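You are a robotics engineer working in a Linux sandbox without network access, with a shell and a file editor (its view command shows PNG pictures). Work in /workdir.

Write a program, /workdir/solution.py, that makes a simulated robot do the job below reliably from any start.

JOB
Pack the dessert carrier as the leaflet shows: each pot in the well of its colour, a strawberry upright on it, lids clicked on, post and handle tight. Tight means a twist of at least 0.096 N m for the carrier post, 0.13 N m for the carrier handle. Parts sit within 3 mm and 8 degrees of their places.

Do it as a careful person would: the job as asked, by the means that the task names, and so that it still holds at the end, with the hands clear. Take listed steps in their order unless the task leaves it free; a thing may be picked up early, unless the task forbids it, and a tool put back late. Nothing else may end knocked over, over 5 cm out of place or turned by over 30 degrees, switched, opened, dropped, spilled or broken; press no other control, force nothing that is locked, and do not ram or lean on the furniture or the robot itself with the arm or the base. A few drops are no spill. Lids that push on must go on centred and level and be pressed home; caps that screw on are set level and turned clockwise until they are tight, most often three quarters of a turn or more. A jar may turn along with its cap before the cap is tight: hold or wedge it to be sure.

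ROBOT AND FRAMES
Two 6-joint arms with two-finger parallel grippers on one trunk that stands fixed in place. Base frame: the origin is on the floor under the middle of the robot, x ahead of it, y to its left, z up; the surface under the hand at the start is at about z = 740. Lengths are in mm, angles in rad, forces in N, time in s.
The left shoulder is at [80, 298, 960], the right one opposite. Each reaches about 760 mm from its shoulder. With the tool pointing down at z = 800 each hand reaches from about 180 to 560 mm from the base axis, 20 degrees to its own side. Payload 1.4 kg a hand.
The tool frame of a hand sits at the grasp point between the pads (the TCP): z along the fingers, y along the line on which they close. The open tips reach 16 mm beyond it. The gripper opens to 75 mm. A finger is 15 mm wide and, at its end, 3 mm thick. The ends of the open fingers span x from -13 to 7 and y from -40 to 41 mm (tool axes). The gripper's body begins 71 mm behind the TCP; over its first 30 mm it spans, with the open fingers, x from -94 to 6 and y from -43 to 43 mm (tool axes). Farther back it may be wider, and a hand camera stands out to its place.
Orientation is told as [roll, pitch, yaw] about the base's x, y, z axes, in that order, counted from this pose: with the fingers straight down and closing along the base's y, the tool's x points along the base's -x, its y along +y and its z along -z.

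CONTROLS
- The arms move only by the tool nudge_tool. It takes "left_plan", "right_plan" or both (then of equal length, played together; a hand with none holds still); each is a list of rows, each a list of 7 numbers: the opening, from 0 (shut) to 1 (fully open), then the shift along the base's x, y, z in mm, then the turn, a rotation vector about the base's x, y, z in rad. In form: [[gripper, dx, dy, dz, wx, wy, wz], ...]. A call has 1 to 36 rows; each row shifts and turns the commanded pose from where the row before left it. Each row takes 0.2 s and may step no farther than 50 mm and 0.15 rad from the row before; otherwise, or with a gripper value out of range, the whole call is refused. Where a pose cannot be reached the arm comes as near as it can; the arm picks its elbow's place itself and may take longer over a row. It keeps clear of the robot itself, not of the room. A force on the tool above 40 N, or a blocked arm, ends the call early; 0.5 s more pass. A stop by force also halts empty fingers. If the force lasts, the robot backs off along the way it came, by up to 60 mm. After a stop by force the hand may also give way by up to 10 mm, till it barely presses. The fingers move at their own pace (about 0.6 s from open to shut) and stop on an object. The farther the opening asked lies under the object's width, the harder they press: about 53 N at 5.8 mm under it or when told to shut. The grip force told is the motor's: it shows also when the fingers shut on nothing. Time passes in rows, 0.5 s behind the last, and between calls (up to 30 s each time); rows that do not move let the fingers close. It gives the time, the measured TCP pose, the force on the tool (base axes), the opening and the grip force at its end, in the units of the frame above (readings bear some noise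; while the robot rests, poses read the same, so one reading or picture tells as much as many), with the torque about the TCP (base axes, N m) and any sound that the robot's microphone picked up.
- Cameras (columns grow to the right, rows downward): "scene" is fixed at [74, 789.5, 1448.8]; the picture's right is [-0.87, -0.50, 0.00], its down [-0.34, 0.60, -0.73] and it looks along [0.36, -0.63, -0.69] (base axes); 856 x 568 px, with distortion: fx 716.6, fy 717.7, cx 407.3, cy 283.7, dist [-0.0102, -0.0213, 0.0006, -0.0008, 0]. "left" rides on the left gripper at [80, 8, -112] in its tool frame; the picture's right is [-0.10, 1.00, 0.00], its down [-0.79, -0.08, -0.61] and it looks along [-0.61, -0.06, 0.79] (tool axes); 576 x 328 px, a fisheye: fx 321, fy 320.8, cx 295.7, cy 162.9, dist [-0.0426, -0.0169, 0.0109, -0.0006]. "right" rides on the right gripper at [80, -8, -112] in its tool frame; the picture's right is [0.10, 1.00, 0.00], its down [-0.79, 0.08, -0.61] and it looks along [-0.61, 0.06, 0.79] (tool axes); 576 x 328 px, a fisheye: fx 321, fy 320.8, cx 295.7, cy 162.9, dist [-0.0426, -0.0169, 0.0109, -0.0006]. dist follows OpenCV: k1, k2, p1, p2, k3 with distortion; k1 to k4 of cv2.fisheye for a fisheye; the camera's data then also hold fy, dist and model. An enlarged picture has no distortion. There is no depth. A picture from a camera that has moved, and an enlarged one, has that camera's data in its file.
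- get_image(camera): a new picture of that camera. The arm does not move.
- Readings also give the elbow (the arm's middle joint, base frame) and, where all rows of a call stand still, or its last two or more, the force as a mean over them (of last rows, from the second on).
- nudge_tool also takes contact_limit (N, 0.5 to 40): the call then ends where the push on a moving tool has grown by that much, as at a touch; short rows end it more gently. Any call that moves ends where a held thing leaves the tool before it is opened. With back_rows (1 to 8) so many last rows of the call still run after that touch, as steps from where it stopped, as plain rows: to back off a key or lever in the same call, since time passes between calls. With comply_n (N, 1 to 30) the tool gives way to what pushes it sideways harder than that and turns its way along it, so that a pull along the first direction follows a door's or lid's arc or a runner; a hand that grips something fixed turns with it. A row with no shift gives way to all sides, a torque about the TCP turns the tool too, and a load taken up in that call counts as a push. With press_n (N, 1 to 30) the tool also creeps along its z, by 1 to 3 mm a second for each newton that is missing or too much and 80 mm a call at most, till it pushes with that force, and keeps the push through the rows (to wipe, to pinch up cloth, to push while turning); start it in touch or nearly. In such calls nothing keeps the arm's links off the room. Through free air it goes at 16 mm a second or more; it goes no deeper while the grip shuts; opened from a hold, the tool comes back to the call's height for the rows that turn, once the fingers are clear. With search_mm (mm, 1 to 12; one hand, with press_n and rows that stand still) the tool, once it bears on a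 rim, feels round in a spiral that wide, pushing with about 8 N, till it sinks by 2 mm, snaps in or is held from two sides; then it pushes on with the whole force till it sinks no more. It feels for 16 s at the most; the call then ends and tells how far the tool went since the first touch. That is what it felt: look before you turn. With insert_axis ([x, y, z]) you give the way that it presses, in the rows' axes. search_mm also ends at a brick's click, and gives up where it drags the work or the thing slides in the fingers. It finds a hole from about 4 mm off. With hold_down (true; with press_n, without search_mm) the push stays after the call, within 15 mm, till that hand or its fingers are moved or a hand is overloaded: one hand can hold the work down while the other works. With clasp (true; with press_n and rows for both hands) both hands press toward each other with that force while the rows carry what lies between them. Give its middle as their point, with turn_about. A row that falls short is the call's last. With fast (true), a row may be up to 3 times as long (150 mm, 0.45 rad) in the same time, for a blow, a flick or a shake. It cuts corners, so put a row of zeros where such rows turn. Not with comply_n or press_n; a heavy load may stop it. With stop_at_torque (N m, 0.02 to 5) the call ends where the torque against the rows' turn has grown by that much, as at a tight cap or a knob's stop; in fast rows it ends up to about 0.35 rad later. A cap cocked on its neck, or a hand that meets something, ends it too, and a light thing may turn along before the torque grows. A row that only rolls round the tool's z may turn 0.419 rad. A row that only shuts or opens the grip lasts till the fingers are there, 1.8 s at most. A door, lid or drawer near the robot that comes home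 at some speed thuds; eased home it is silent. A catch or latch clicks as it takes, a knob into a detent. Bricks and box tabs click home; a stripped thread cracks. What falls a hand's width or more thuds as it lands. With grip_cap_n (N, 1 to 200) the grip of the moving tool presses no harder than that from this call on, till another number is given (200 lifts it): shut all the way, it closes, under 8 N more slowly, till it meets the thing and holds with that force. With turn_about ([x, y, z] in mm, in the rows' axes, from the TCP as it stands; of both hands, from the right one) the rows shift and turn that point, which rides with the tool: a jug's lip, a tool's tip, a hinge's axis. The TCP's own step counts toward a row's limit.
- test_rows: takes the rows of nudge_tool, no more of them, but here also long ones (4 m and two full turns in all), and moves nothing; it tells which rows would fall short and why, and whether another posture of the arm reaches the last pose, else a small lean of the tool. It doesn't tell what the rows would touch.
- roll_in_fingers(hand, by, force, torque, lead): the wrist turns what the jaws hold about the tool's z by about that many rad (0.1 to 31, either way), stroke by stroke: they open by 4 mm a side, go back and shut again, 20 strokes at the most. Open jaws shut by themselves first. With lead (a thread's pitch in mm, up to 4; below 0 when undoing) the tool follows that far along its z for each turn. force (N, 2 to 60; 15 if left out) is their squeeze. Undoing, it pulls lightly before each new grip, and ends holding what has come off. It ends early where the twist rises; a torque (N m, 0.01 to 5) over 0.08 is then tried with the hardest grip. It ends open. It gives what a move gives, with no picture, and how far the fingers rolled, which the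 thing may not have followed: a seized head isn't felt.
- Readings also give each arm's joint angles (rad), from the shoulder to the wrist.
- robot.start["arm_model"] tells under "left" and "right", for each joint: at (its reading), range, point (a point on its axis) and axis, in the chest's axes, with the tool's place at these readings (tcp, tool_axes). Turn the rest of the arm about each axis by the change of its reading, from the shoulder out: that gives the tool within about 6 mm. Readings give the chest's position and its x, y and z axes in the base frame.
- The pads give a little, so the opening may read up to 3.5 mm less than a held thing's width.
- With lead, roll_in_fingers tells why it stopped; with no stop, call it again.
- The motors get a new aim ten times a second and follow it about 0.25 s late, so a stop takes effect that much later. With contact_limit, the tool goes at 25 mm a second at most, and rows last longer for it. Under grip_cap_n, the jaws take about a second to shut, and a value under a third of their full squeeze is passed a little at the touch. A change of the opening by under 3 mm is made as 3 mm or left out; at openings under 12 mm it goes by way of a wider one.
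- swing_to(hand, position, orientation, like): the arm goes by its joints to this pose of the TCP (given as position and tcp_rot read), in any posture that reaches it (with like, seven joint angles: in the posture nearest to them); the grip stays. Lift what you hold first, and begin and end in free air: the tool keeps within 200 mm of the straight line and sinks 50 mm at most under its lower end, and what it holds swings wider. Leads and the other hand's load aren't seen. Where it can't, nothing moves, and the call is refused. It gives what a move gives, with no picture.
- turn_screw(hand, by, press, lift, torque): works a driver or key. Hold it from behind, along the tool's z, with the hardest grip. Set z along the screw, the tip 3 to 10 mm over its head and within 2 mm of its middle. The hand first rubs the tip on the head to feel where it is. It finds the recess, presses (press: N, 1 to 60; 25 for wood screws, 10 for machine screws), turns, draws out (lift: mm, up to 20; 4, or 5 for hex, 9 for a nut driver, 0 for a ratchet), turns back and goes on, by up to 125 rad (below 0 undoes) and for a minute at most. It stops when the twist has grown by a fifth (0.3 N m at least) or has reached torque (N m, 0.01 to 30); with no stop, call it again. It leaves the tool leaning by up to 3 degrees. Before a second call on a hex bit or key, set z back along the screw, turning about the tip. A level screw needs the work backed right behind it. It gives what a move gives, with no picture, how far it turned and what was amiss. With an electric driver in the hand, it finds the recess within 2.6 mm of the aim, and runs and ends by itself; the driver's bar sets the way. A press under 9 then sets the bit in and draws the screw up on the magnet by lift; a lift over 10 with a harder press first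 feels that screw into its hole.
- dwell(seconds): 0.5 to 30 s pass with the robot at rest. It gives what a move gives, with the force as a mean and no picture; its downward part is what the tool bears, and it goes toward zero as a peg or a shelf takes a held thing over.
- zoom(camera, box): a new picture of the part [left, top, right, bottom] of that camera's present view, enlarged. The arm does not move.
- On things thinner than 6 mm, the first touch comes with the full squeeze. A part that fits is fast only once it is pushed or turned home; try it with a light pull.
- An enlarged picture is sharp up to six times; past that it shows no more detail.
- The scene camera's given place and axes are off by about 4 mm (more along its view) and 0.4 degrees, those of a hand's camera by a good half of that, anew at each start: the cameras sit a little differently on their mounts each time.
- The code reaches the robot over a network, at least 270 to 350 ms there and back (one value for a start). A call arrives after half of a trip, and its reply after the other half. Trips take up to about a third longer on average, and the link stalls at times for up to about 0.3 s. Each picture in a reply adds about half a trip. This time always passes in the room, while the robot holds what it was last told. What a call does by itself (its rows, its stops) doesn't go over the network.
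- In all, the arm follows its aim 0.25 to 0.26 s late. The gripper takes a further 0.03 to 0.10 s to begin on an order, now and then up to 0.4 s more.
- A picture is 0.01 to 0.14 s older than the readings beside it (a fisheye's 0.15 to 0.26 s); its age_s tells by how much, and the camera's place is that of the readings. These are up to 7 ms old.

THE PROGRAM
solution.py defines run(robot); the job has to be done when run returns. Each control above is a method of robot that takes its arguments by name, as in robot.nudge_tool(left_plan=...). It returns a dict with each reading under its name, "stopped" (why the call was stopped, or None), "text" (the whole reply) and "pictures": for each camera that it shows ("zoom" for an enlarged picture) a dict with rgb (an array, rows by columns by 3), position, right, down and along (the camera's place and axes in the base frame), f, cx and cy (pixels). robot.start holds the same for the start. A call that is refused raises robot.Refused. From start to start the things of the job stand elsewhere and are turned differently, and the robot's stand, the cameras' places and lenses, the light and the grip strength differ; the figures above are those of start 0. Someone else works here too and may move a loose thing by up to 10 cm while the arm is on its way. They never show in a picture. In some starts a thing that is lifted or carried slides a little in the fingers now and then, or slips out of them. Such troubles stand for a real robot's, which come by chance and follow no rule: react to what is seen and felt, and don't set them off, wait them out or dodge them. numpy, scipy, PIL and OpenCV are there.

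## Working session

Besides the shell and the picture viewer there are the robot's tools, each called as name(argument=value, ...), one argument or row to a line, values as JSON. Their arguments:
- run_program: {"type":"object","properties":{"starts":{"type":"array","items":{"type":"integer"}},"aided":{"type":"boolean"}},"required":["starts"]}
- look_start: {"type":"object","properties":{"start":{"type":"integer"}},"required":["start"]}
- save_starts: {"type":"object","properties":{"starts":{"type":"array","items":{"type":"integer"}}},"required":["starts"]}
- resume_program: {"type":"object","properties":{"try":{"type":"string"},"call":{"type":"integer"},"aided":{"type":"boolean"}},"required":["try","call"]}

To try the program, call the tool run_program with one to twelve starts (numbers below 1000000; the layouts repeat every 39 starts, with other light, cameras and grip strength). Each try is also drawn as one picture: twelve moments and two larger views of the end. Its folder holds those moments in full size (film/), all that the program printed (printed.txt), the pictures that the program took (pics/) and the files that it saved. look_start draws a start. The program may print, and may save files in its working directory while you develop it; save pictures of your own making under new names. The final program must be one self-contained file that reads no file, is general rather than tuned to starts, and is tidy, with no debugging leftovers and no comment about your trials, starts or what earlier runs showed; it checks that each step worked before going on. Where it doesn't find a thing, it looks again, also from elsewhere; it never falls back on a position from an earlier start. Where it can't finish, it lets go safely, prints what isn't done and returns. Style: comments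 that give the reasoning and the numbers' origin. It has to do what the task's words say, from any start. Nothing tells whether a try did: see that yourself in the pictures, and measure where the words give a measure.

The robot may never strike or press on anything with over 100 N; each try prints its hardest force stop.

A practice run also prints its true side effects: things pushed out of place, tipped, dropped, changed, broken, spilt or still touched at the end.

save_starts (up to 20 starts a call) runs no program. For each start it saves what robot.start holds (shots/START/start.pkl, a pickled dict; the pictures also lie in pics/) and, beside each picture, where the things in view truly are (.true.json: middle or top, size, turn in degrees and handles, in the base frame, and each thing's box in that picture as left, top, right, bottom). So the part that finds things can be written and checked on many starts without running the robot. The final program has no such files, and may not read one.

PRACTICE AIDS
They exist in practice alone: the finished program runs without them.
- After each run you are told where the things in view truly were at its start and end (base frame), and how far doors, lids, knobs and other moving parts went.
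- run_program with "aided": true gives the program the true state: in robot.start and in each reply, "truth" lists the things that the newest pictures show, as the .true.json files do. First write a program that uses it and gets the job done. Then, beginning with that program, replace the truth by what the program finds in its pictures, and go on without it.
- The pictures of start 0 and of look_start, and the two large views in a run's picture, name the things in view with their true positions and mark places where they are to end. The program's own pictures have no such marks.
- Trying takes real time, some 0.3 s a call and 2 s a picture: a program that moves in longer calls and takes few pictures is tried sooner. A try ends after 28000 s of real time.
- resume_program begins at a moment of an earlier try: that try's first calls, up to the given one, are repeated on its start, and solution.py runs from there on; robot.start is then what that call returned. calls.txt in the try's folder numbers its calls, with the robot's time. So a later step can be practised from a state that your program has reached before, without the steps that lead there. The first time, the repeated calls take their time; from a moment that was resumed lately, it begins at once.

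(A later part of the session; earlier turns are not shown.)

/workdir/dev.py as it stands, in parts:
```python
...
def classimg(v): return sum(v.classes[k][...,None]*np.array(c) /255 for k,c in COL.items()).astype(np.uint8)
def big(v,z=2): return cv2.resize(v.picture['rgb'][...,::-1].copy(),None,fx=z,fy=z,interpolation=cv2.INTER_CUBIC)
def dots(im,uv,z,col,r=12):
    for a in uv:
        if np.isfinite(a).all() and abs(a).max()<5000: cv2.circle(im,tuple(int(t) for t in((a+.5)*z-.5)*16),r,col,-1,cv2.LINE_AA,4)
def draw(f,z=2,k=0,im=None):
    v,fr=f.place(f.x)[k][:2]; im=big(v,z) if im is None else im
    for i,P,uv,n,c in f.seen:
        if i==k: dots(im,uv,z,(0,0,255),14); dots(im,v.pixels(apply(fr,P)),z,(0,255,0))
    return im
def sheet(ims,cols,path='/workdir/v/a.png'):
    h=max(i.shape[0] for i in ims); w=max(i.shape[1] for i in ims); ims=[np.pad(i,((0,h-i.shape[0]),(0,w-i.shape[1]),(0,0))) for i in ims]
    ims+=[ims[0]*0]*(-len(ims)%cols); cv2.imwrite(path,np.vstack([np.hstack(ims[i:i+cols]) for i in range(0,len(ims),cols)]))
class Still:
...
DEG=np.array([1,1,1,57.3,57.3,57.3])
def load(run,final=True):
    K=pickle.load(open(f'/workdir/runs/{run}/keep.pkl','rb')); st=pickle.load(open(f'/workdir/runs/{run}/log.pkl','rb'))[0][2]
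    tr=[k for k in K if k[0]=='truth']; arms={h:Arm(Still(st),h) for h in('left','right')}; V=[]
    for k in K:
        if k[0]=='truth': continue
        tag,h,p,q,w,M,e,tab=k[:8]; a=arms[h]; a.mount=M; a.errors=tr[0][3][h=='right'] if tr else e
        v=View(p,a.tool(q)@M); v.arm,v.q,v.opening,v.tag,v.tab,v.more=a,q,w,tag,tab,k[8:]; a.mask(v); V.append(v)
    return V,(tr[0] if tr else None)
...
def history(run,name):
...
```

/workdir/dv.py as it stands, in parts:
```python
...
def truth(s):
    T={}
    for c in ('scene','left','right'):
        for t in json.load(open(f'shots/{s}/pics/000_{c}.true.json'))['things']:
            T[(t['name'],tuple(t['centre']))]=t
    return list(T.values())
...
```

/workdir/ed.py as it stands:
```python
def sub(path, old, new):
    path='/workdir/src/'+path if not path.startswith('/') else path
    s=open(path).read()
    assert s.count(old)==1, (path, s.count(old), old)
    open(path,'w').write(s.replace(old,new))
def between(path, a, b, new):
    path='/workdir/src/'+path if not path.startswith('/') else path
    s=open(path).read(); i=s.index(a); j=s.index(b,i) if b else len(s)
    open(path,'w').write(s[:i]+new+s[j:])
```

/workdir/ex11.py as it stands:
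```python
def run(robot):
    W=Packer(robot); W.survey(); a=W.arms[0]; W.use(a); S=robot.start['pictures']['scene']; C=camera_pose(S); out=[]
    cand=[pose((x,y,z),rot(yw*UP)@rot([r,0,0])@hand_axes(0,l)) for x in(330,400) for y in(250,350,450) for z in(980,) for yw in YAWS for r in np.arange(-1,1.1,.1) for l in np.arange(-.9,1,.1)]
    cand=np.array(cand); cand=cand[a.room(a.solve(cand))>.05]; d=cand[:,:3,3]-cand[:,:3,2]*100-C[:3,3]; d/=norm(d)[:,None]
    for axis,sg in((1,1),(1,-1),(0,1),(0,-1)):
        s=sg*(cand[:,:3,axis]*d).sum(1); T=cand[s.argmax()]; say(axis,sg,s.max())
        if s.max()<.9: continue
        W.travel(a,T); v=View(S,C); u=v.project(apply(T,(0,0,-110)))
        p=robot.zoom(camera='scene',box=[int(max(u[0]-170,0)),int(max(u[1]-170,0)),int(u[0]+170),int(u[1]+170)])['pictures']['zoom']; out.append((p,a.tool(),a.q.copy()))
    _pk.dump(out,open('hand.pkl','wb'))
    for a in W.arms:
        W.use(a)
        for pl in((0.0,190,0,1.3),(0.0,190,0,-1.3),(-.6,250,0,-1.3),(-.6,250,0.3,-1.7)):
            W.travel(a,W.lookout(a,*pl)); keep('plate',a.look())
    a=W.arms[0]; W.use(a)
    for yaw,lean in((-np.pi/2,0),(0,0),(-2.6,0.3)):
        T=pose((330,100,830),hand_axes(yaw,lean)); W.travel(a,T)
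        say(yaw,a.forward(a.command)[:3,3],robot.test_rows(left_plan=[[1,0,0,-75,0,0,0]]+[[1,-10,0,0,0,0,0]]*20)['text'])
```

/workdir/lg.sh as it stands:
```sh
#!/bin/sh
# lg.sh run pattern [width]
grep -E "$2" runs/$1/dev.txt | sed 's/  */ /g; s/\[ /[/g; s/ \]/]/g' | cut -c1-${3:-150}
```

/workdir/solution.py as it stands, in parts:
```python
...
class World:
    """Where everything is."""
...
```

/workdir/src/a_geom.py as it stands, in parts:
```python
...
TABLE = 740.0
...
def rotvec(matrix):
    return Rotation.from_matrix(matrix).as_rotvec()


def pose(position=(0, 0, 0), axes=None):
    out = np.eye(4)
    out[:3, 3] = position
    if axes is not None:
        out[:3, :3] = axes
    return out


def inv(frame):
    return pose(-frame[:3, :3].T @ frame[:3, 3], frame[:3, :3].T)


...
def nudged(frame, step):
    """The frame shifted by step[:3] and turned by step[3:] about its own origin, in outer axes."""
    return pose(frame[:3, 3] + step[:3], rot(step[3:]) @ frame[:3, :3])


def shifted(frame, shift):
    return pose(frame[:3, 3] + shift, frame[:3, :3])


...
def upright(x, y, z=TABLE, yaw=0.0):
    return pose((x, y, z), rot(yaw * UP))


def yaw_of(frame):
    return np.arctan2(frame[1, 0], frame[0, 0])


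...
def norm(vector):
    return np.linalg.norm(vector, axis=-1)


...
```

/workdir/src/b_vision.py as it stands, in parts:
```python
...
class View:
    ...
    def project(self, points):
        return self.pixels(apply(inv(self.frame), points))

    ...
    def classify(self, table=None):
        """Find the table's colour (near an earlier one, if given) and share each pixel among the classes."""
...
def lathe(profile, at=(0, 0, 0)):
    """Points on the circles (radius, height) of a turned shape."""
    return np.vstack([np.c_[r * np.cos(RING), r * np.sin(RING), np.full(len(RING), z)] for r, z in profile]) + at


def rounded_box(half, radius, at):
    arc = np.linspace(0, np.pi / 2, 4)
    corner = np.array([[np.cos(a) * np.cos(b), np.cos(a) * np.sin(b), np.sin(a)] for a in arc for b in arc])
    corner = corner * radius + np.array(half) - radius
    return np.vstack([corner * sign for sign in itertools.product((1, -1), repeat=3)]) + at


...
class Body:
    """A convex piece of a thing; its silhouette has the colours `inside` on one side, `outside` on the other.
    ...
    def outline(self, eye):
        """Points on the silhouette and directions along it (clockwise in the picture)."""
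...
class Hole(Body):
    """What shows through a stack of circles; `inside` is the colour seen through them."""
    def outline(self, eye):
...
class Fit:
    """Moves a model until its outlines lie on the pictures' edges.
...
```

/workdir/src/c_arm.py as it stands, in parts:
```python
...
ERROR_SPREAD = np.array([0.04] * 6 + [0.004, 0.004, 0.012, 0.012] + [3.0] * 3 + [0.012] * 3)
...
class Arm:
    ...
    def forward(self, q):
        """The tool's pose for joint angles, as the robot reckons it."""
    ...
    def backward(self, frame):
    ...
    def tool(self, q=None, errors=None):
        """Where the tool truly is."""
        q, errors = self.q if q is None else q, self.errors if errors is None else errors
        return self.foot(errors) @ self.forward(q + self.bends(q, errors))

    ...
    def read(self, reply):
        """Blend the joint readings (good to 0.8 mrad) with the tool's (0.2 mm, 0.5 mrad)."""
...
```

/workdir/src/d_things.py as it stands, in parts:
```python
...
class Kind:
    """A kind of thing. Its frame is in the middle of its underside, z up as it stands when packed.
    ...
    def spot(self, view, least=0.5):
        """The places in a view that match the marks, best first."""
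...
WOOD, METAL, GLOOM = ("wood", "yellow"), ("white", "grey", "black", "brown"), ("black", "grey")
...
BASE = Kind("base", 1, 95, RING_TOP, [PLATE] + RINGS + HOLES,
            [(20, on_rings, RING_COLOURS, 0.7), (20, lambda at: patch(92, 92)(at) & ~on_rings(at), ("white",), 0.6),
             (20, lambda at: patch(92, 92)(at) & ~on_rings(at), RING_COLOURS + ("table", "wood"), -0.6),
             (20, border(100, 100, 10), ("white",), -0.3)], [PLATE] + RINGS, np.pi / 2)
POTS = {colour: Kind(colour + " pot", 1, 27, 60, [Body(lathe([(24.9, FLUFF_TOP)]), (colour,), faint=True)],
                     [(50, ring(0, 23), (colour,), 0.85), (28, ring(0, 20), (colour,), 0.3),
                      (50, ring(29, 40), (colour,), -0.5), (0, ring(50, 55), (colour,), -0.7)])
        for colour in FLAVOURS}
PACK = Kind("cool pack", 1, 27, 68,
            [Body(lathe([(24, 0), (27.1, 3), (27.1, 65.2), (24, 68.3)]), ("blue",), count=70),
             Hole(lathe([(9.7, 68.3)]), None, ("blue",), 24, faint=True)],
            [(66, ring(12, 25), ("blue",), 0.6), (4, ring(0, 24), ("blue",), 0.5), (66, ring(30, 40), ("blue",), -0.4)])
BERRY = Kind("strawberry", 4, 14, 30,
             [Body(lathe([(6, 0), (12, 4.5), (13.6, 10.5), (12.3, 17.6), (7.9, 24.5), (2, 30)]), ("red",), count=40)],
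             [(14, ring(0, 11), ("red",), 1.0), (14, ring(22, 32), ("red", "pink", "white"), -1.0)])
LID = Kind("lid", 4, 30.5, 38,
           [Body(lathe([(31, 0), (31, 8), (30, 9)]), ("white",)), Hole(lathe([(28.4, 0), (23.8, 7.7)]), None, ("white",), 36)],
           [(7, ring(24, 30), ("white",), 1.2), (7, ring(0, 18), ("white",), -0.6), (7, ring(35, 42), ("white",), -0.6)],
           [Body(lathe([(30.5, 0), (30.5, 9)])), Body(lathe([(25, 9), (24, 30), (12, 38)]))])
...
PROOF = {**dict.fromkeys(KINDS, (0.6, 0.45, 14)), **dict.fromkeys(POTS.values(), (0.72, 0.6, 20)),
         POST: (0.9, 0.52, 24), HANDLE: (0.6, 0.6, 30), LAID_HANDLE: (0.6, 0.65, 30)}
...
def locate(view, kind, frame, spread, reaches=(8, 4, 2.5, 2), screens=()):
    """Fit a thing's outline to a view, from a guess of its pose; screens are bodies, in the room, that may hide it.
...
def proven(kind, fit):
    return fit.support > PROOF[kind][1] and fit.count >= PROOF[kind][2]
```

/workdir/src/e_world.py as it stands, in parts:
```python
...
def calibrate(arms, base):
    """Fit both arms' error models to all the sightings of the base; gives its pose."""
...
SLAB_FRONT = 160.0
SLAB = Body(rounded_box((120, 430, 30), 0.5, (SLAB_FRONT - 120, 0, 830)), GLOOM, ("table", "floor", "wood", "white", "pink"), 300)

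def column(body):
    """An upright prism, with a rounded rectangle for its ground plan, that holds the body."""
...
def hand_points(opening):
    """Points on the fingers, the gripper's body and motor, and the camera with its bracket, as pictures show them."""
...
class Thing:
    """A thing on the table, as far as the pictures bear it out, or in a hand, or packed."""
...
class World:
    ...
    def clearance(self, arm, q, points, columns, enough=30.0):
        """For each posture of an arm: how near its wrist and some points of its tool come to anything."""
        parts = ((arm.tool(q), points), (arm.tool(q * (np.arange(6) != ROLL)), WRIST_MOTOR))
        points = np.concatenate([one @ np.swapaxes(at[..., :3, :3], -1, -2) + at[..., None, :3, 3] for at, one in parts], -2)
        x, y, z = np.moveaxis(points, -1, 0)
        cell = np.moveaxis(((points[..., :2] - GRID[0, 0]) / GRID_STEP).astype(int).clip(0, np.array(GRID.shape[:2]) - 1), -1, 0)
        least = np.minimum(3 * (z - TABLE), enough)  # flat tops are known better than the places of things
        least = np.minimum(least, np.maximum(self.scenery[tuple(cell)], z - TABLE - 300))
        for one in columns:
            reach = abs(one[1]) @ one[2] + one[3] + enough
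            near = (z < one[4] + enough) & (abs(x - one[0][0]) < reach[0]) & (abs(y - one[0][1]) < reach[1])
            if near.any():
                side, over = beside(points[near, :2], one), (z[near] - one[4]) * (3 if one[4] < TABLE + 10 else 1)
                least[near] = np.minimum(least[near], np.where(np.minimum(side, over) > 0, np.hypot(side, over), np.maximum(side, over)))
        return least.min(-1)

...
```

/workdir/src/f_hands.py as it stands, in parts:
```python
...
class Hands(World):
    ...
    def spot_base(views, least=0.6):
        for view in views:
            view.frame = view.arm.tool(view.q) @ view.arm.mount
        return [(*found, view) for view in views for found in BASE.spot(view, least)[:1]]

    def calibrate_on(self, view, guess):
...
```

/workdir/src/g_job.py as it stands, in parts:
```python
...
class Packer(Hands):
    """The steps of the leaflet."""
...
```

View /workdir/v/a.png

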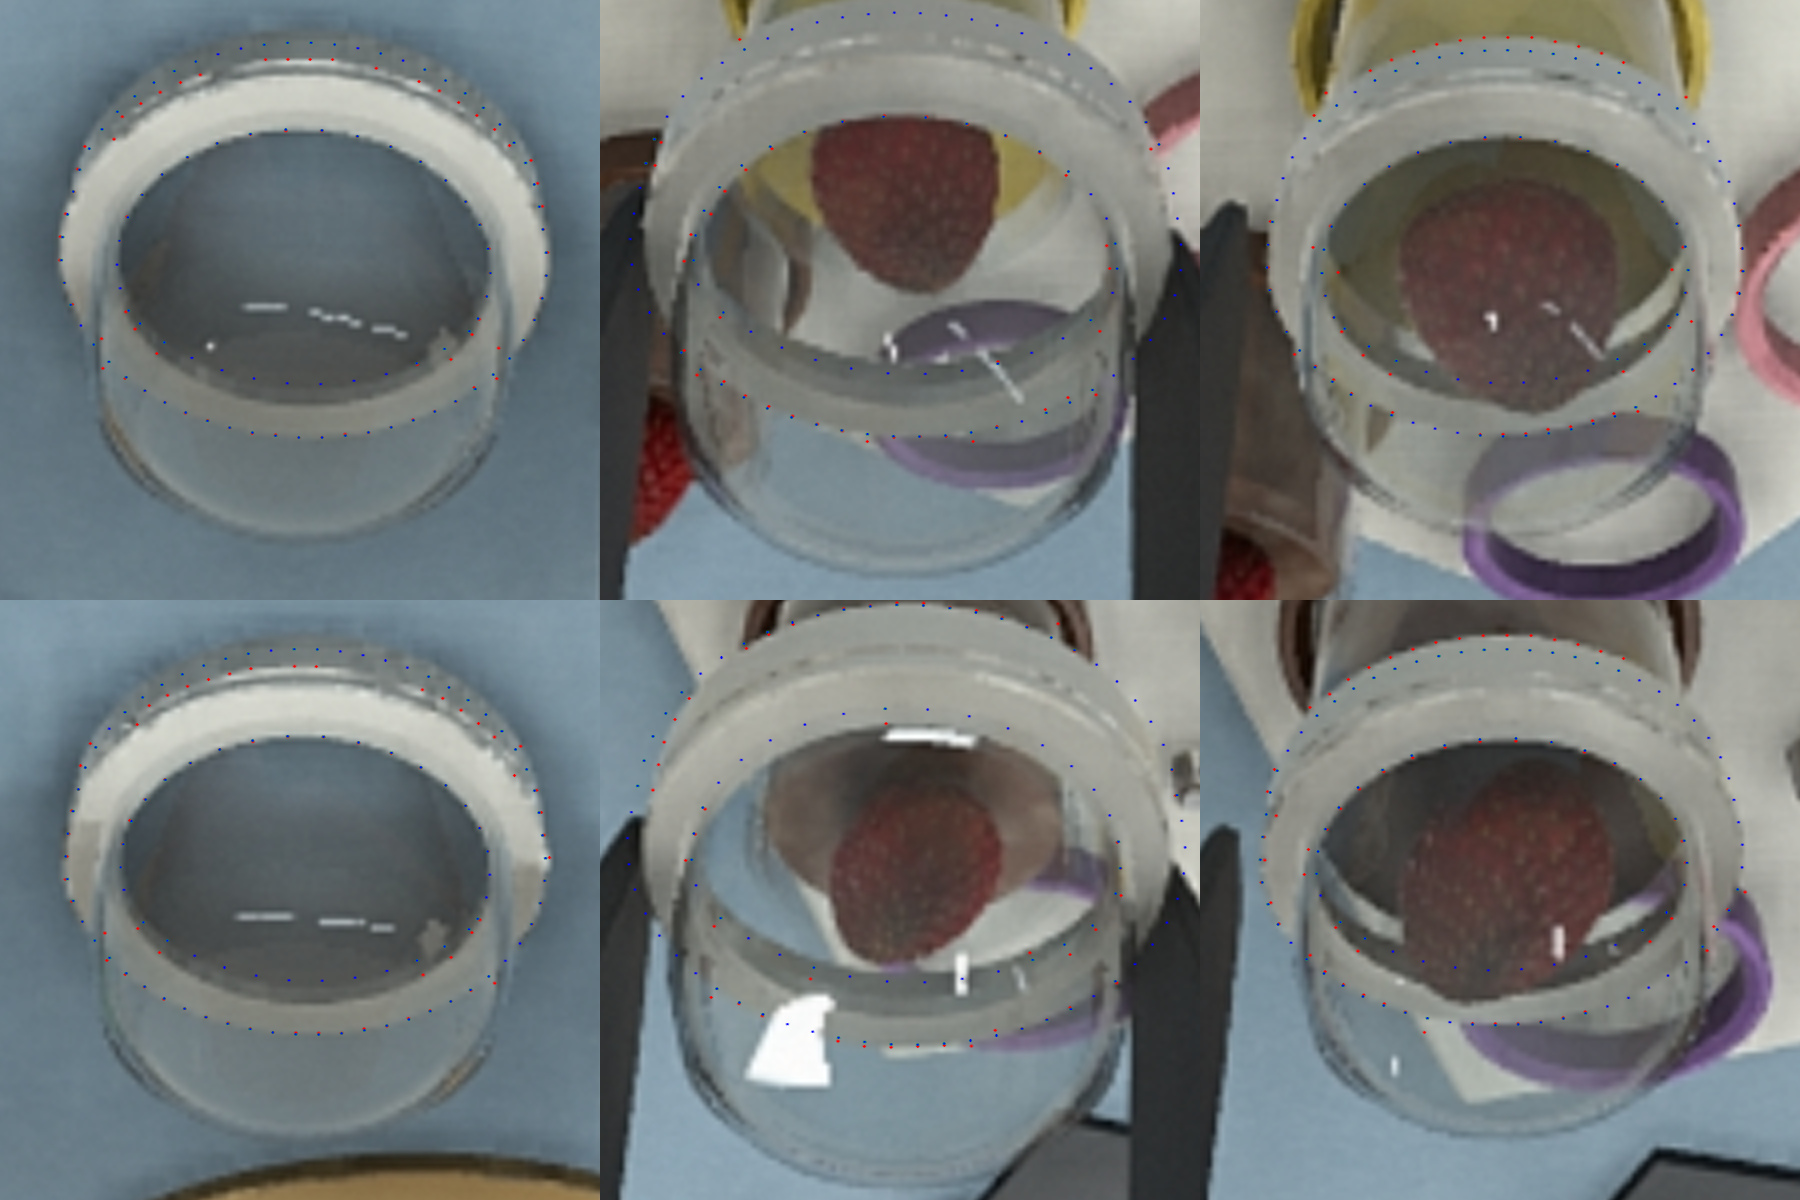

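```bash
cd /workdir && for s in 8 9 10 12 23 33; do ./lg.sh 015_start$s ' slab '; done; cat > t_sl.py <<'E'
exec(open('dev.py').read())
ims=[]
for run in ('015_start8','015_start23','015_start33'):
    V,_=load(run); S=[v for v in V if 'survey' in v.tag]
    for v in (S[0],S[7]):
        v.classify(v.tab)
        f=Fit(lambda x: [(v, inv(v.frame) @ nudged(pose(), x), [SLAB], [])], np.zeros(6),[20, 20, 2, 1e-3, 1e-3, 1e-3], (24, 12, 6, 3, 2))
        im=draw(f,1) if f.seen else big(v,1)
        dots(im,v.project(SLAB.outline(v.frame[:3,3])[0]),1,(255,0,0),20); print(run,v.frame[:3,3],f.support,f.x[:3])
        ims+=[im,classimg(v)]
sheet(ims,4)
E
python3 t_sl.py
```

```text
48 slab [(np.float64(0.12), 14, array([-4.94, 3.1 , 0.03])), (np.float64(0.03), 3, array([38.8 , -0.1 , -0.38]))]
48 slab [(np.float64(0.26), 23, array([18.07, 1.3 , -0.18])), (np.float64(0.13), 12, array([51.52, -0.02, 0.01]))]
48 slab [(np.float64(0.48), 52, array([-12.47, 5.68, 0.08])), (np.float64(0.34), 40, array([21.85, 2.24, -0.06]))]
48 slab [(np.float64(0.29), 31, array([40.43, 8.89, -0.29])), (np.float64(0.39), 44, array([0.3 , -4.61, 0.04]))]
48 slab [(np.float64(0.2), 20, array([7.64, 1.51, -0.01])), (np.float64(0.13), 15, array([15.14, -9.43, 0.05]))]
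46 slab [(0.0, 0, array([0., 0., 0.])), (np.float64(0.09), 8, array([30.68, -2.04, -0.28]))]
015_start8 [ 217.87  230.93 1130.8 ] 0.12280701754385964 [-4.94  3.1   0.03]
015_start8 [ 224.91 -221.93 1129.76] 0.0297029702970297 [38.81 -0.1  -0.38]
015_start23 [ 220.04  228.92 1137.81] 0.2 [ 7.64  1.51 -0.01]
015_start23 [ 219.93 -224.12 1136.44] 0.12280701754385964 [15.17 -6.91  0.02]
015_start33 [ 222.95  229.53 1131.3 ] 0.0 [0. 0. 0.]
015_start33 [ 225.86 -225.46 1142.97] 0.08045977011494253 [30.68 -2.03 -0.28]
```

View /workdir/v/a.png

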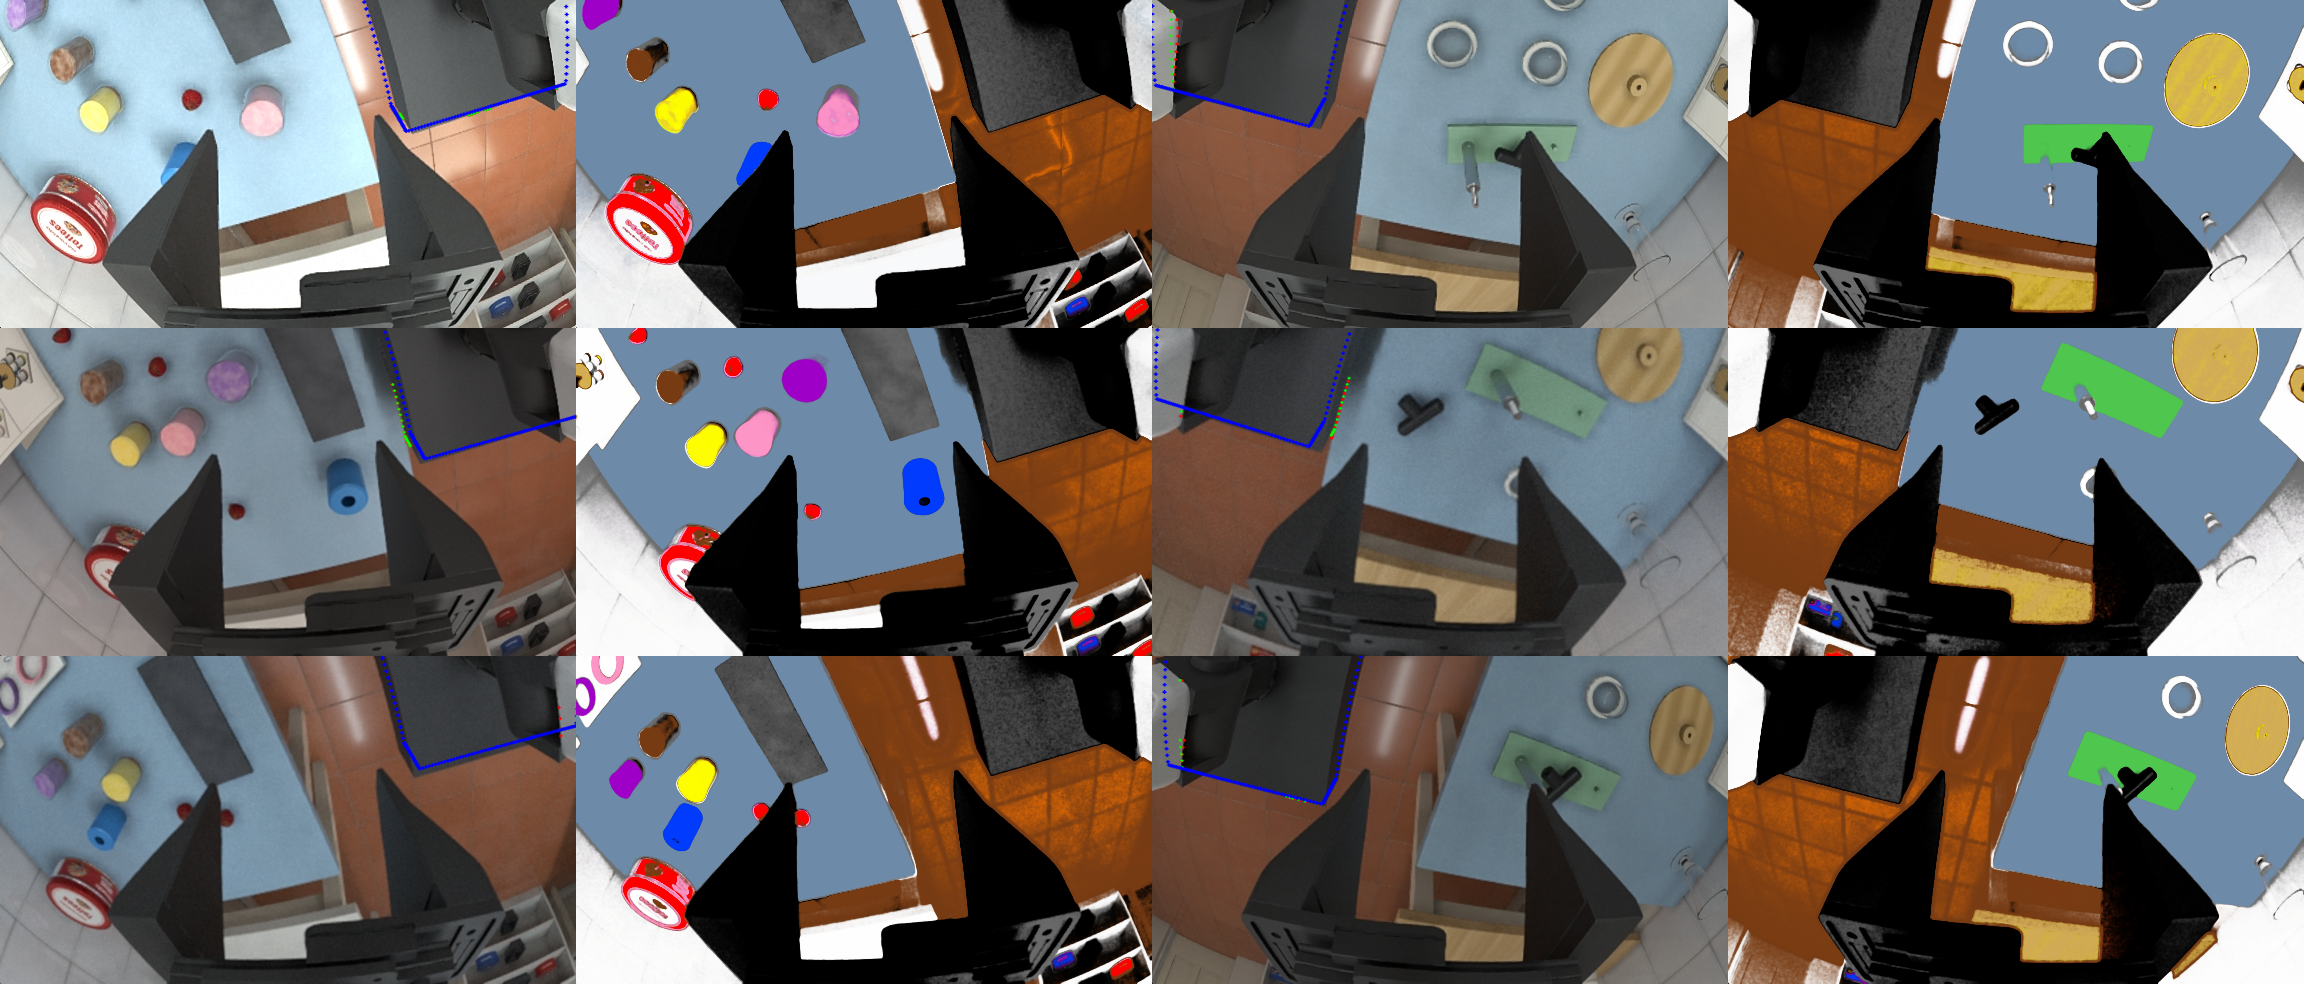

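```bash
cd /workdir && cp -r src src_bak15 && python3 - <<'E'
from ed import *
sub('src/e_world.py','''SLAB = Body(rounded_box((120, 430, 30), 0.5, (SLAB_FRONT - 120, 0, 830)), GLOOM, ("table", "floor", "wood", "white", "pink"), 300)''',
'''SLAB = Body(rounded_box((120, 430, 30), 0.5, (SLAB_FRONT - 120, 0, 830)), GLOOM, ("table", "floor", "brown", "pink"), 400)''')
E
cat > t_sl.py <<'E'
exec(open('dev.py').read())
for s in (8,9,10,12,23,33):
    V,_=load(f'015_start{s}'); S=[v for v in V if 'survey' in v.tag]
    for v in (S[0],S[7]):
        v.classify(v.tab)
        f=Fit(lambda x: [(v, inv(v.frame) @ nudged(pose(), x), [SLAB], [])], np.zeros(6),[20, 20, 2, 1e-3, 1e-3, 1e-3], (24, 12, 6, 3, 2))
        print(s,round(f.support,2),f.count,f.x[:3])
E
python3 t_sl.py; cat ed.py
```

```text
8 0.12 14 [-4.94  3.1   0.03]
8 0.03 3 [38.81 -0.1  -0.38]
9 0.26 23 [17.52  1.34 -0.17]
9 0.16 15 [51.75 -0.   -0.  ]
10 0.48 52 [-12.47   5.68   0.08]
10 0.33 39 [21.85  2.24 -0.06]
12 0.27 31 [40.43  8.88 -0.29]
12 0.39 44 [ 0.3  -4.61  0.04]
23 0.2 20 [ 7.64  1.51 -0.01]
23 0.12 14 [15.17 -6.91  0.02]
33 0.0 0 [0. 0. 0.]
33 0.08 7 [30.68 -2.03 -0.28]
def sub(path, old, new):
    path='/workdir/src/'+path if not path.startswith('/') else path
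    s=open(path).read()
    assert s.count(old)==1, (path, s.count(old), old)
    open(path,'w').write(s.replace(old,new))
def between(path, a, b, new):
    path='/workdir/src/'+path if not path.startswith('/') else path
    s=open(path).read(); i=s.index(a); j=s.index(b,i) if b else len(s)
    open(path,'w').write(s[:i]+new+s[j:])Traceback (most recent call last):
  File "<stdin>", line 2, in <module>
  File "/workdir/ed.py", line 3, in sub
    s=open(path).read()
      ~~~~^^^^^^
FileNotFoundError: [Errno 2] No such file or directory: '/workdir/src/src/e_world.py'
```

```bash
cd /workdir && python3 - <<'E'
from ed import *
sub('e_world.py','''GLOOM, ("table", "floor", "wood", "white", "pink"), 300)''','''GLOOM, ("table", "floor", "brown", "pink"), 400)''')
E
python3 t_sl.py
```

```text
8 0.55 84 [-4.83  2.65  0.07]
8 0.69 107 [12.19 -1.7  -0.01]
9 0.51 62 [-5.82 -0.44  0.03]
9 0.7 109 [ 9.1  -5.03  0.02]
10 0.42 61 [-11.79   3.13   0.06]
10 0.46 71 [21.76  2.38 -0.05]
12 0.71 108 [-3.05  8.74  0.14]
12 0.74 111 [ 0.46 -4.46  0.19]
23 0.72 96 [6.66 3.33 0.06]
23 0.6 90 [14.92 -3.5   0.05]
33 0.75 107 [8.11 9.15 0.19]
33 0.73 111 [ 3.   -1.63  0.17]
```

```bash
cd /workdir && cat t_site.py | head -50; ls shots | wc -l; python3 -c "
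import dv
for t in dv.truth(10): print(t['name'],t['centre'],{k:v for k,v in t.items() if k not in('name','centre','box')})" | cut -c1-200
```

```text
exec(open('dev.py').read()); import dv; say=print; keep=lambda*a:0
def rebuild(run):
    V,_=load(run); V=[v for v in V if 'survey' in v.tag]; st=pickle.load(open(f'runs/{run}/log.pkl','rb'))[0][2]
    W=Packer(Still(st)); W.arms=[[v.arm for v in V if v.arm.name==n][0] for n in('left','right')]
    for v in V: v.classify(v.tab)
    W.base=Thing(BASE,max(W.spot_base(V),key=lambda o:o[0])[1],0)
    for v in V: W.note_bare(v)
    for v in V: W.observe(v)
    W.map_scenery(); return W,V
if __name__=='__main__':
  ims=[]
  for r in sys.argv[1:]:
    W,V=rebuild(r); t=time.time(); sh,sw,bl=W.base_site(); print(time.time()-t)
    im=np.zeros((*GRID.shape[:2],3),np.uint8); im[W.table_top()]=(170,140,110); im[W.scenery==0]=(0,0,200)
    for c in W.columns(): im[beside(GRID,c)<0]=(0,200,0)
    im[abs(beside(GRID,sw[-1]))<3]=255
    ims.append(cv2.resize(im[::-1,::-1],None,fx=1.3,fy=1.3))
  sheet(ims,3)
39
carrier base [294.0, 18.0, 754.0] {'size': [190.0, 190.0, 28.0], 'yaw': -149.0, 'tilt': 0, 'foot_top_z': [740.0, 768.0]}
strawberry fluff pot [510.0, -44.0, 770.0] {'size': [54.0, 54.0, 60.0], 'yaw': 32.0, 'tilt': 0, 'foot_top_z': [740.0, 800.0]}
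small strawberry [418.0, 344.0, 755.0] {'size': [27.0, 28.0, 30.0], 'yaw': -140.0, 'tilt': 0, 'foot_top_z': [740.0, 770.0]}
lemon fluff pot [553.0, 351.0, 770.0] {'size': [54.0, 54.0, 60.0], 'yaw': 82.0, 'tilt': 0, 'foot_top_z': [740.0, 800.0]}
small strawberry [493.0, 163.0, 755.0] {'size': [27.0, 28.0, 30.0], 'yaw': -47.0, 'tilt': 0, 'foot_top_z': [740.0, 770.0]}
chocolate fluff pot [338.0, 303.0, 770.0] {'size': [54.0, 54.0, 60.0], 'yaw': 53.0, 'tilt': 0, 'foot_top_z': [740.0, 800.0]}
small strawberry [484.0, 438.0, 755.0] {'size': [27.0, 28.0, 30.0], 'yaw': 79.0, 'tilt': 0, 'foot_top_z': [740.0, 770.0]}
blueberry fluff pot [474.0, 53.0, 770.0] {'size': [54.0, 54.0, 60.0], 'yaw': 21.0, 'tilt': 0, 'foot_top_z': [740.0, 800.0]}
small strawberry [444.0, 212.0, 755.0] {'size': [27.0, 28.0, 30.0], 'yaw': -91.0, 'tilt': 0, 'foot_top_z': [740.0, 770.0]}
cool pack [290.0, 464.0, 774.0] {'size': [54.0, 54.0, 68.0], 'yaw': -175.0, 'tilt': 0, 'foot_top_z': [740.0, 808.0]}
keeper disc [540.0, -196.0, 749.0] {'size': [164.0, 164.0, 18.0], 'yaw': -90.0, 'tilt': 0, 'foot_top_z': [740.0, 758.0]}
dome lid [230.0, -242.0, 759.0] {'size': [61.0, 61.0, 38.0], 'yaw': -133.0, 'tilt': 0, 'foot_top_z': [740.0, 778.0]}
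dome lid [234.0, -496.0, 759.0] {'size': [61.0, 61.0, 38.0], 'yaw': 47.0, 'tilt': 0, 'foot_top_z': [740.0, 778.0]}
dome lid [374.0, -254.0, 759.0] {'size': [61.0, 61.0, 38.0], 'yaw': -80.0, 'tilt': 0, 'foot_top_z': [740.0, 778.0]}
dome lid [507.0, -416.0, 759.0] {'size': [61.0, 61.0, 38.0], 'yaw': 99.0, 'tilt': 0, 'foot_top_z': [740.0, 778.0]}
carrier post [244.0, -370.0, 808.0] {'size': [18.0, 18.0, 121.0], 'yaw': -90.0, 'tilt': 0, 'foot_top_z': [748.0, 869.0]}
```

```bash
cd /workdir && python3 - <<'E'
from ed import *
between('e_world.py','def calibrate(arms, base):','# ----------------------------------------------------------------- obstacles','''def calibrate(arms, base):
    """Fit both arms' error models to all the sightings of the base and of known places; gives the base's pose."""
    size = len(ERROR_SPREAD)
    data = [[np.array(column) for column in zip(*arm.sightings)] for arm in arms]

    def residuals(x):
        out = [x[:-3]]
        for k, arm in enumerate(arms):
            if arm.sightings:
                q, in_camera, whiten, known = data[k]
                place = np.where(np.isnan(known), upright(*x[-3:-1], yaw=x[-1]), known)
                seen = arm.tool(q, x[k * size:(k + 1) * size] * ERROR_SPREAD) @ arm.mount @ in_camera
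                miss = np.c_[(seen - place)[:, :3, 3], rotvec(seen[:, :3, :3] @ place[:, :3, :3].transpose(0, 2, 1))]
                out.append(np.einsum("nij,nj->ni", whiten, miss).ravel())
        return np.concatenate(out)

    first = np.r_[np.ravel([arm.errors / ERROR_SPREAD for arm in arms]), base[:2, 3], yaw_of(base)]
    x = least_squares(residuals, first, loss="soft_l1", f_scale=2.0, x_scale="jac", max_nfev=15).x
    for k, arm in enumerate(arms):
        arm.errors = x[k * size:(k + 1) * size] * ERROR_SPREAD
    return upright(*x[-3:-1], yaw=x[-1])


def note_sighting(view, frame, cover, known=np.full((4, 4), np.nan)):
    """Keep a sighting of the base, or of a known place; joint play adds about 0.8 mm and 3 mrad to the fit's doubt."""
    whiten = np.linalg.inv(np.linalg.cholesky(cover + np.diag([0.8, 0.8, 0.6, 0.003, 0.003, 0.003]) ** 2))
    view.arm.sightings.append((view.q, inv(view.frame) @ frame, whiten, known))


''')
E
cat > t_cal.py <<'E'
exec(open('dev.py').read()); import dv; say=lambda*a:0; keep=say
def slab_sighting(view):
    corner=pose((SLAB_FRONT,-view.arm.side*430,830)); to=inv(view.frame)
    fit=Fit(lambda x:[(view,to@nudged(corner,x)@inv(corner),[SLAB],[])],np.zeros(6),[20,20,10,.02,.02,.03],(24,12,6,3,2))
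    print('   slab',round(fit.support,2),fit.count,fit.x*DEG,np.sqrt(np.diag(fit.cover))*DEG)
    if fit.count>50: note_sighting(view,nudged(corner,fit.x),fit.cover,corner)
def errs(W,V,T):
    E=[]
    for v in V: v.frame=v.arm.tool(v.q)@v.arm.mount
    for v in V:
        for kind in (PACK,*POTS.values(),BERRY,LID):
            for sc,fr in kind.spot(v,PROOF[kind][0]):
                f=locate(v,kind,fr,(6,1.5,.005,.1),(6,4,2.5))
                if proven(kind,f) and norm(f.frame[:3,3]-v.frame[:3,3])<480:
                    d=f.frame[:2,3]-T; k=norm(d).argmin()
                    if norm(d[k])<45: E.append(np.r_[d[k],T[k]])
    E=np.array(E); n=E[:,2]<330
    return f'n {len(E)} mean {E[:,:2].mean(0)} rms {np.sqrt((E[:,:2]**2).mean(0))} near-slab rms {np.sqrt((E[n,:2]**2).mean(0)) if n.any() else 0}'
for s in (8,9,10,12,23,33):
    run=f'015_start{s}'; V,_=load(run); V=[v for v in V if 'survey' in v.tag]; st=pickle.load(open(f'runs/{run}/log.pkl','rb'))[0][2]
    W=Packer(Still(st)); W.arms=[[v.arm for v in V if v.arm.name==n][0] for n in('left','right')]
    for v in V: v.classify(v.tab)
    tr=dv.truth(s); T=np.array([t['centre'][:2] for t in tr]); B=[t['centre'][:2] for t in tr if 'base' in t['name']][0]
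    sp=W.spot_base(V); W.base=Thing(BASE,max(sp,key=lambda o:o[0])[1],0)
    for _,fr,v in sp: W.calibrate_on(v,fr)
    W.base.frame=calibrate(W.arms,W.base.frame)
    print(s,'base err',W.base.frame[:2,3]-B,errs(W,V,T))
    for v in (V[0],V[7]): slab_sighting(v)
    W.base.frame=calibrate(W.arms,W.base.frame)
    print(s,'base err',W.base.frame[:2,3]-B,errs(W,V,T))
E
python3 t_cal.py
```

```text
8 base err [2.05 5.8 ] n 55 mean [1.56 5.74] rms [5.89 7.33] near-slab rms [5.48 4.52]
   slab 0.72 114 [-4.91  1.69  5.39  0.14 -0.2   1.76] [1.91 6.42 8.29 1.07 0.6  0.42]
   slab 0.71 111 [13.16  1.2   1.56 -0.01  0.25  0.85] [1.64 6.67 8.49 1.08 0.62 0.45]
8 base err [-2.73 -1.05] n 55 mean [-1.65 -1.38] rms [2.43 3.65] near-slab rms [2.89 3.65]
9 base err [0.82 4.49] n 57 mean [-0.91  5.17] rms [6.36 6.62] near-slab rms [5.22 2.18]
   slab 0.54 67 [-8.81 -0.02  3.27  0.   -0.03  1.53] [1.18 2.92 4.66 1.06 0.77 0.48]
   slab 0.71 111 [10.92 -1.13  2.85 -0.05  0.35  0.91] [1.63 6.63 8.48 1.09 0.63 0.45]
9 base err [-1.05 -1.16] n 57 mean [-0.88 -0.48] rms [2.59 2.13] near-slab rms [2.45 2.64]
10 base err [ 1.97 11.63] n 44 mean [ 0.2  17.12] rms [12.04 17.76] near-slab rms [17.29  9.72]
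   slab 0.47 71 [-12.12   4.85   4.66   0.06  -0.04   2.35] [1.94 6.88 8.66 1.13 0.91 0.69]
   slab 0.63 97 [22.57  5.29 -0.49 -0.08  0.26  2.17] [1.37 6.83 9.09 1.13 0.81 0.67]
10 base err [-2.09 -0.69] n 44 mean [-1.51  0.1 ] rms [2.35 1.92] near-slab rms [2.8  2.23]
12 base err [-0.94  4.92] n 40 mean [-0.24  4.27] rms [2.26 5.75] near-slab rms 0
   slab 0.71 110 [-3.22  5.77  3.81  0.03  0.11  0.61] [1.55 6.88 8.58 1.1  0.62 0.46]
   slab 0.73 113 [ 1.36 -1.45  3.75 -0.08  0.24 -0.05] [1.74 6.74 8.49 1.09 0.63 0.48]
12 base err [0.13 0.  ] n 41 mean [ 0.31 -0.04] rms [1.94 3.19] near-slab rms 0
23 base err [8.8  1.97] n 56 mean [9.08 3.67] rms [9.69 5.26] near-slab rms [9.07 4.6 ]
   slab 0.73 99 [ 6.68  3.49  2.29  0.02 -0.53  0.75] [1.72 6.6  8.85 1.12 0.81 0.67]
   slab 0.6 91 [15.34 -2.37  0.85 -0.04 -0.07  0.54] [1.43 6.75 8.9  1.13 0.79 0.68]
23 base err [-1.37 -1.36] n 55 mean [-0.2  -0.85] rms [2.19 3.21] near-slab rms [2.14 4.06]
33 base err [6.93 3.75] n 34 mean [6.62 4.48] rms [6.92 5.3 ] near-slab rms 0
   slab 0.78 110 [8.02 6.94 3.92 0.03 0.02 0.23] [1.66 6.55 8.32 1.09 0.63 0.47]
   slab 0.72 113 [ 1.96  1.84  3.7  -0.06  0.46 -0.58] [1.91 6.3  8.54 1.07 0.61 0.4 ]
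33 base err [0.96 2.43] n 33 mean [0.18 2.12] rms [1.98 3.06] near-slab rms 0
```

```bash
cd /workdir && cat > t_self.py <<'E'
exec(open('dev.py').read())
L=pickle.load(open('runs/014_start0/log.pkl','rb')); W=World(Still(L[0][2]))
for i,(n,k,r) in enumerate(L):
    for key in r:
        if 'fall short' in key or (n=='test_rows' and key=='text'): print(i,n,key[:10],str(r[key])[:260].replace('\n',' | '))
E
python3 t_self.py | head -30; grep -n "test_rows" -B12 -A8 runs/014_start0/solution.py | sed -n 1,70p | cut -c1-200
```

```text
69 test_rows text left hand would fall short: row 13, 14, 15, 16, 17, 18, 19, 20, 21 (row 13: the arm would meet the robot's body; short by 5.0 mm and 0.0 rad; no clear posture reaches the last pose from here)
69 test_rows left hand  row 13, 14, 15, 16, 17, 18, 19, 20, 21 (row 13: the arm would meet the robot's body; short by 5.0 mm and 0.0 rad; no clear posture reaches the last pose from here)
71 test_rows text left hand would fall short: row 20, 21 (row 20: the arm would meet the robot's body; short by 7.0 mm and 0.0 rad; no clear posture reaches the last pose from here; it does with the tool turned by [-0.384, 0.349, 0.052] rad about the base axes)
71 test_rows left hand  row 20, 21 (row 20: the arm would meet the robot's body; short by 7.0 mm and 0.0 rad; no clear posture reaches the last pose from here; it does with the tool turned by [-0.384, 0.349, 0.052] rad about the base axes)
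73 test_rows text left hand would fall short: row 11, 12, 13, 14, 15, 16, 17, 18, 19, 20, 21 (row 11: the arm would meet the robot's body; short by 10.0 mm and 0.0 rad; no clear posture reaches the last pose from here)
73 test_rows left hand  row 11, 12, 13, 14, 15, 16, 17, 18, 19, 20, 21 (row 11: the arm would meet the robot's body; short by 10.0 mm and 0.0 rad; no clear posture reaches the last pose from here)
1730-        s=sg*(cand[:,:3,axis]*d).sum(1); T=cand[s.argmax()]; say(axis,sg,s.max())
1731-        if s.max()<.9: continue
1732-        W.travel(a,T); v=View(S,C); u=v.project(apply(T,(0,0,-110)))
1733-        p=robot.zoom(camera='scene',box=[int(max(u[0]-170,0)),int(max(u[1]-170,0)),int(u[0]+170),int(u[1]+170)])['pictures']['zoom']; out.append((p,a.tool(),a.q.copy()))
1734-    _pk.dump(out,open('hand.pkl','wb'))
1735-    for a in W.arms:
1736-        W.use(a)
1737-        for pl in((0.0,190,0,1.3),(0.0,190,0,-1.3),(-.6,250,0,-1.3),(-.6,250,0.3,-1.7)):
1738-            W.travel(a,W.lookout(a,*pl)); keep('plate',a.look())
1739-    a=W.arms[0]; W.use(a)
1740-    for yaw,lean in((-np.pi/2,0),(0,0),(-2.6,0.3)):
1741-        T=pose((330,100,830),hand_axes(yaw,lean)); W.travel(a,T)
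1742:        say(yaw,a.forward(a.command)[:3,3],robot.test_rows(left_plan=[[1,0,0,-75,0,0,0]]+[[1,-10,0,0,0,0,0]]*20)['text'])
1743-
1744-
1745-import pickle as _pk, time as _tm, traceback as _tb
1746-np.set_printoptions(linewidth=200,suppress=True,precision=2)
1747-class _Log:
1748-    def __init__(s,r): s._r=r; s.start=r.start; s.Refused=r.Refused; s.L=[('start',{},r.start)]; s.f=open('dev.txt','w')
1749-    def __getattr__(s,n):
1750-        f=getattr(s._r,n)
```

```bash
cd /workdir && cat > t_self.py <<'E'
exec(open('dev.py').read())
L=pickle.load(open('runs/014_start0/log.pkl','rb')); W=World(Still(L[0][2])); a,H=history('014_start0','left')
col=[column(SLAB)]
for i,row in((69,13),(71,20),(73,11)):
    C=a.forward([h for h in H if h[0]<i][-1][1][-1])
    for r in (row-2,row-1,row):
        T=shifted(C,np.array([-10*(r-1),0,-75])); q=a.backward(T)
        print(i,r,T[:3,3],W.clearance(a,q,hand_points(75),col,60)) 
E
sed -i 's/least = np.minimum(3 \* (z - TABLE), enough)/least = np.minimum(3 * (z - TABLE), enough)/' src/e_world.py; python3 - <<'E'
s=open('/workdir/t_self.py').read().replace("col=[column(SLAB)]","col=[column(SLAB)]; TABLE=0")
open('/workdir/t_self.py','w').write(s)
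E
python3 t_self.py
```

```text
69 11 [207.75 117.33 746.64] -9.777637717057083
69 12 [197.75 117.33 746.64] -19.77763771705714
69 13 [187.75 117.33 746.64] -29.777637717057054
71 18 [151.34 109.99 765.18] -20.034090155998662
71 19 [141.34 109.99 765.18] -30.03409015599872
71 20 [131.34 109.99 765.18] -40.03409015599862
73 9 [231.23 116.77 758.49] -16.95462537358958
73 10 [221.23 116.77 758.49] -16.954625373589465
73 11 [211.23 116.77 758.49] -23.597202083517004
```

```bash
cd /workdir && cat > t_lid2.py <<'E'
exec(open('dev.py').read())
VS=[]
for run in ('015_start8','015_start9','015_start12','015_start33'):
    V,_=load(run)
    for v in V:
        t=v.tag.split(' ',1)[1]
        if t in('check lid','near lid','hover lid'): v.classify(v.tab); VS.append((t,v,v.more[0]))
print(len(VS))
def kind(R,H,r,ins=("white","grey"),fa=True,hole=("white",),fb=False,low=None):
    return Kind('l',4,30.5,38,[Body(lathe([(R,0),(R,H-1),(R-.7,H)]),ins,faint=fa),Hole(lathe([low or (r,H-1.5),(r,H)]),None,hole,36,faint=fb)],[])
def test(K):
    S={}
    for t,v,fr in VS:
        f=locate(v,K,fr,(3,2,.005,0)); S.setdefault(t,[]).append((f.support,f.x[2]))
    return {k:np.mean(s,0).round(2).tolist() for k,s in S.items()}
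if __name__=='__main__':
  print('old',test(LID))
  for H in (9,10,11,12):
    for R,r in ((30.5,23.8),(31,23.8),(30.5,23.2)): print(H,R,r,test(kind(R,H,r)))
  for kw in (dict(fa=False),dict(ins=("white",)),dict(fb=True),dict(hole=("white","grey"))): print(kw,test(kind(30.6,10.5,23.6,**kw)))
E
python3 t_lid2.py
```

```text
23
old {'hover lid': [0.67, 1.14], 'near lid': [0.65, 0.25], 'check lid': [0.33, -0.27]}
9 30.5 23.8 {'hover lid': [0.76, 2.44], 'near lid': [0.7, 1.78], 'check lid': [0.61, 0.52]}
9 31 23.8 {'hover lid': [0.86, 1.77], 'near lid': [0.7, 0.72], 'check lid': [0.61, 0.04]}
9 30.5 23.2 {'hover lid': [0.65, 2.04], 'near lid': [0.76, 2.03], 'check lid': [0.59, 0.65]}
10 30.5 23.8 {'hover lid': [0.89, 2.21], 'near lid': [0.88, 1.21], 'check lid': [0.71, 0.15]}
10 31 23.8 {'hover lid': [0.93, 1.19], 'near lid': [0.83, -0.03], 'check lid': [0.7, -0.35]}
10 30.5 23.2 {'hover lid': [0.79, 2.24], 'near lid': [0.81, 1.34], 'check lid': [0.67, 0.13]}
11 30.5 23.8 {'hover lid': [0.94, 1.69], 'near lid': [0.95, 0.39], 'check lid': [0.77, -0.65]}
11 31 23.8 {'hover lid': [0.93, 0.22], 'near lid': [0.85, -1.16], 'check lid': [0.7, -1.28]}
11 30.5 23.2 {'hover lid': [0.87, 1.81], 'near lid': [0.82, 0.32], 'check lid': [0.67, -0.24]}
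12 30.5 23.8 {'hover lid': [0.94, 0.69], 'near lid': [0.94, -0.39], 'check lid': [0.76, -1.68]}
12 31 23.8 {'hover lid': [0.94, -0.61], 'near lid': [0.72, -1.16], 'check lid': [0.56, -1.81]}
12 30.5 23.2 {'hover lid': [0.9, 0.85], 'near lid': [0.73, -0.03], 'check lid': [0.57, -0.76]}
{'fa': False} {'hover lid': [0.89, 1.9], 'near lid': [0.75, 0.59], 'check lid': [0.48, 0.03]}
{'ins': ('white',)} {'hover lid': [0.78, 1.75], 'near lid': [0.69, 0.48], 'check lid': [0.72, -0.23]}
{'fb': True} {'hover lid': [0.93, 1.96], 'near lid': [0.84, 0.59], 'check lid': [0.74, -0.16]}
{'hole': ('white', 'grey')} {'hover lid': [0.76, 1.72], 'near lid': [0.79, 0.53], 'check lid': [0.7, -0.41]}
```

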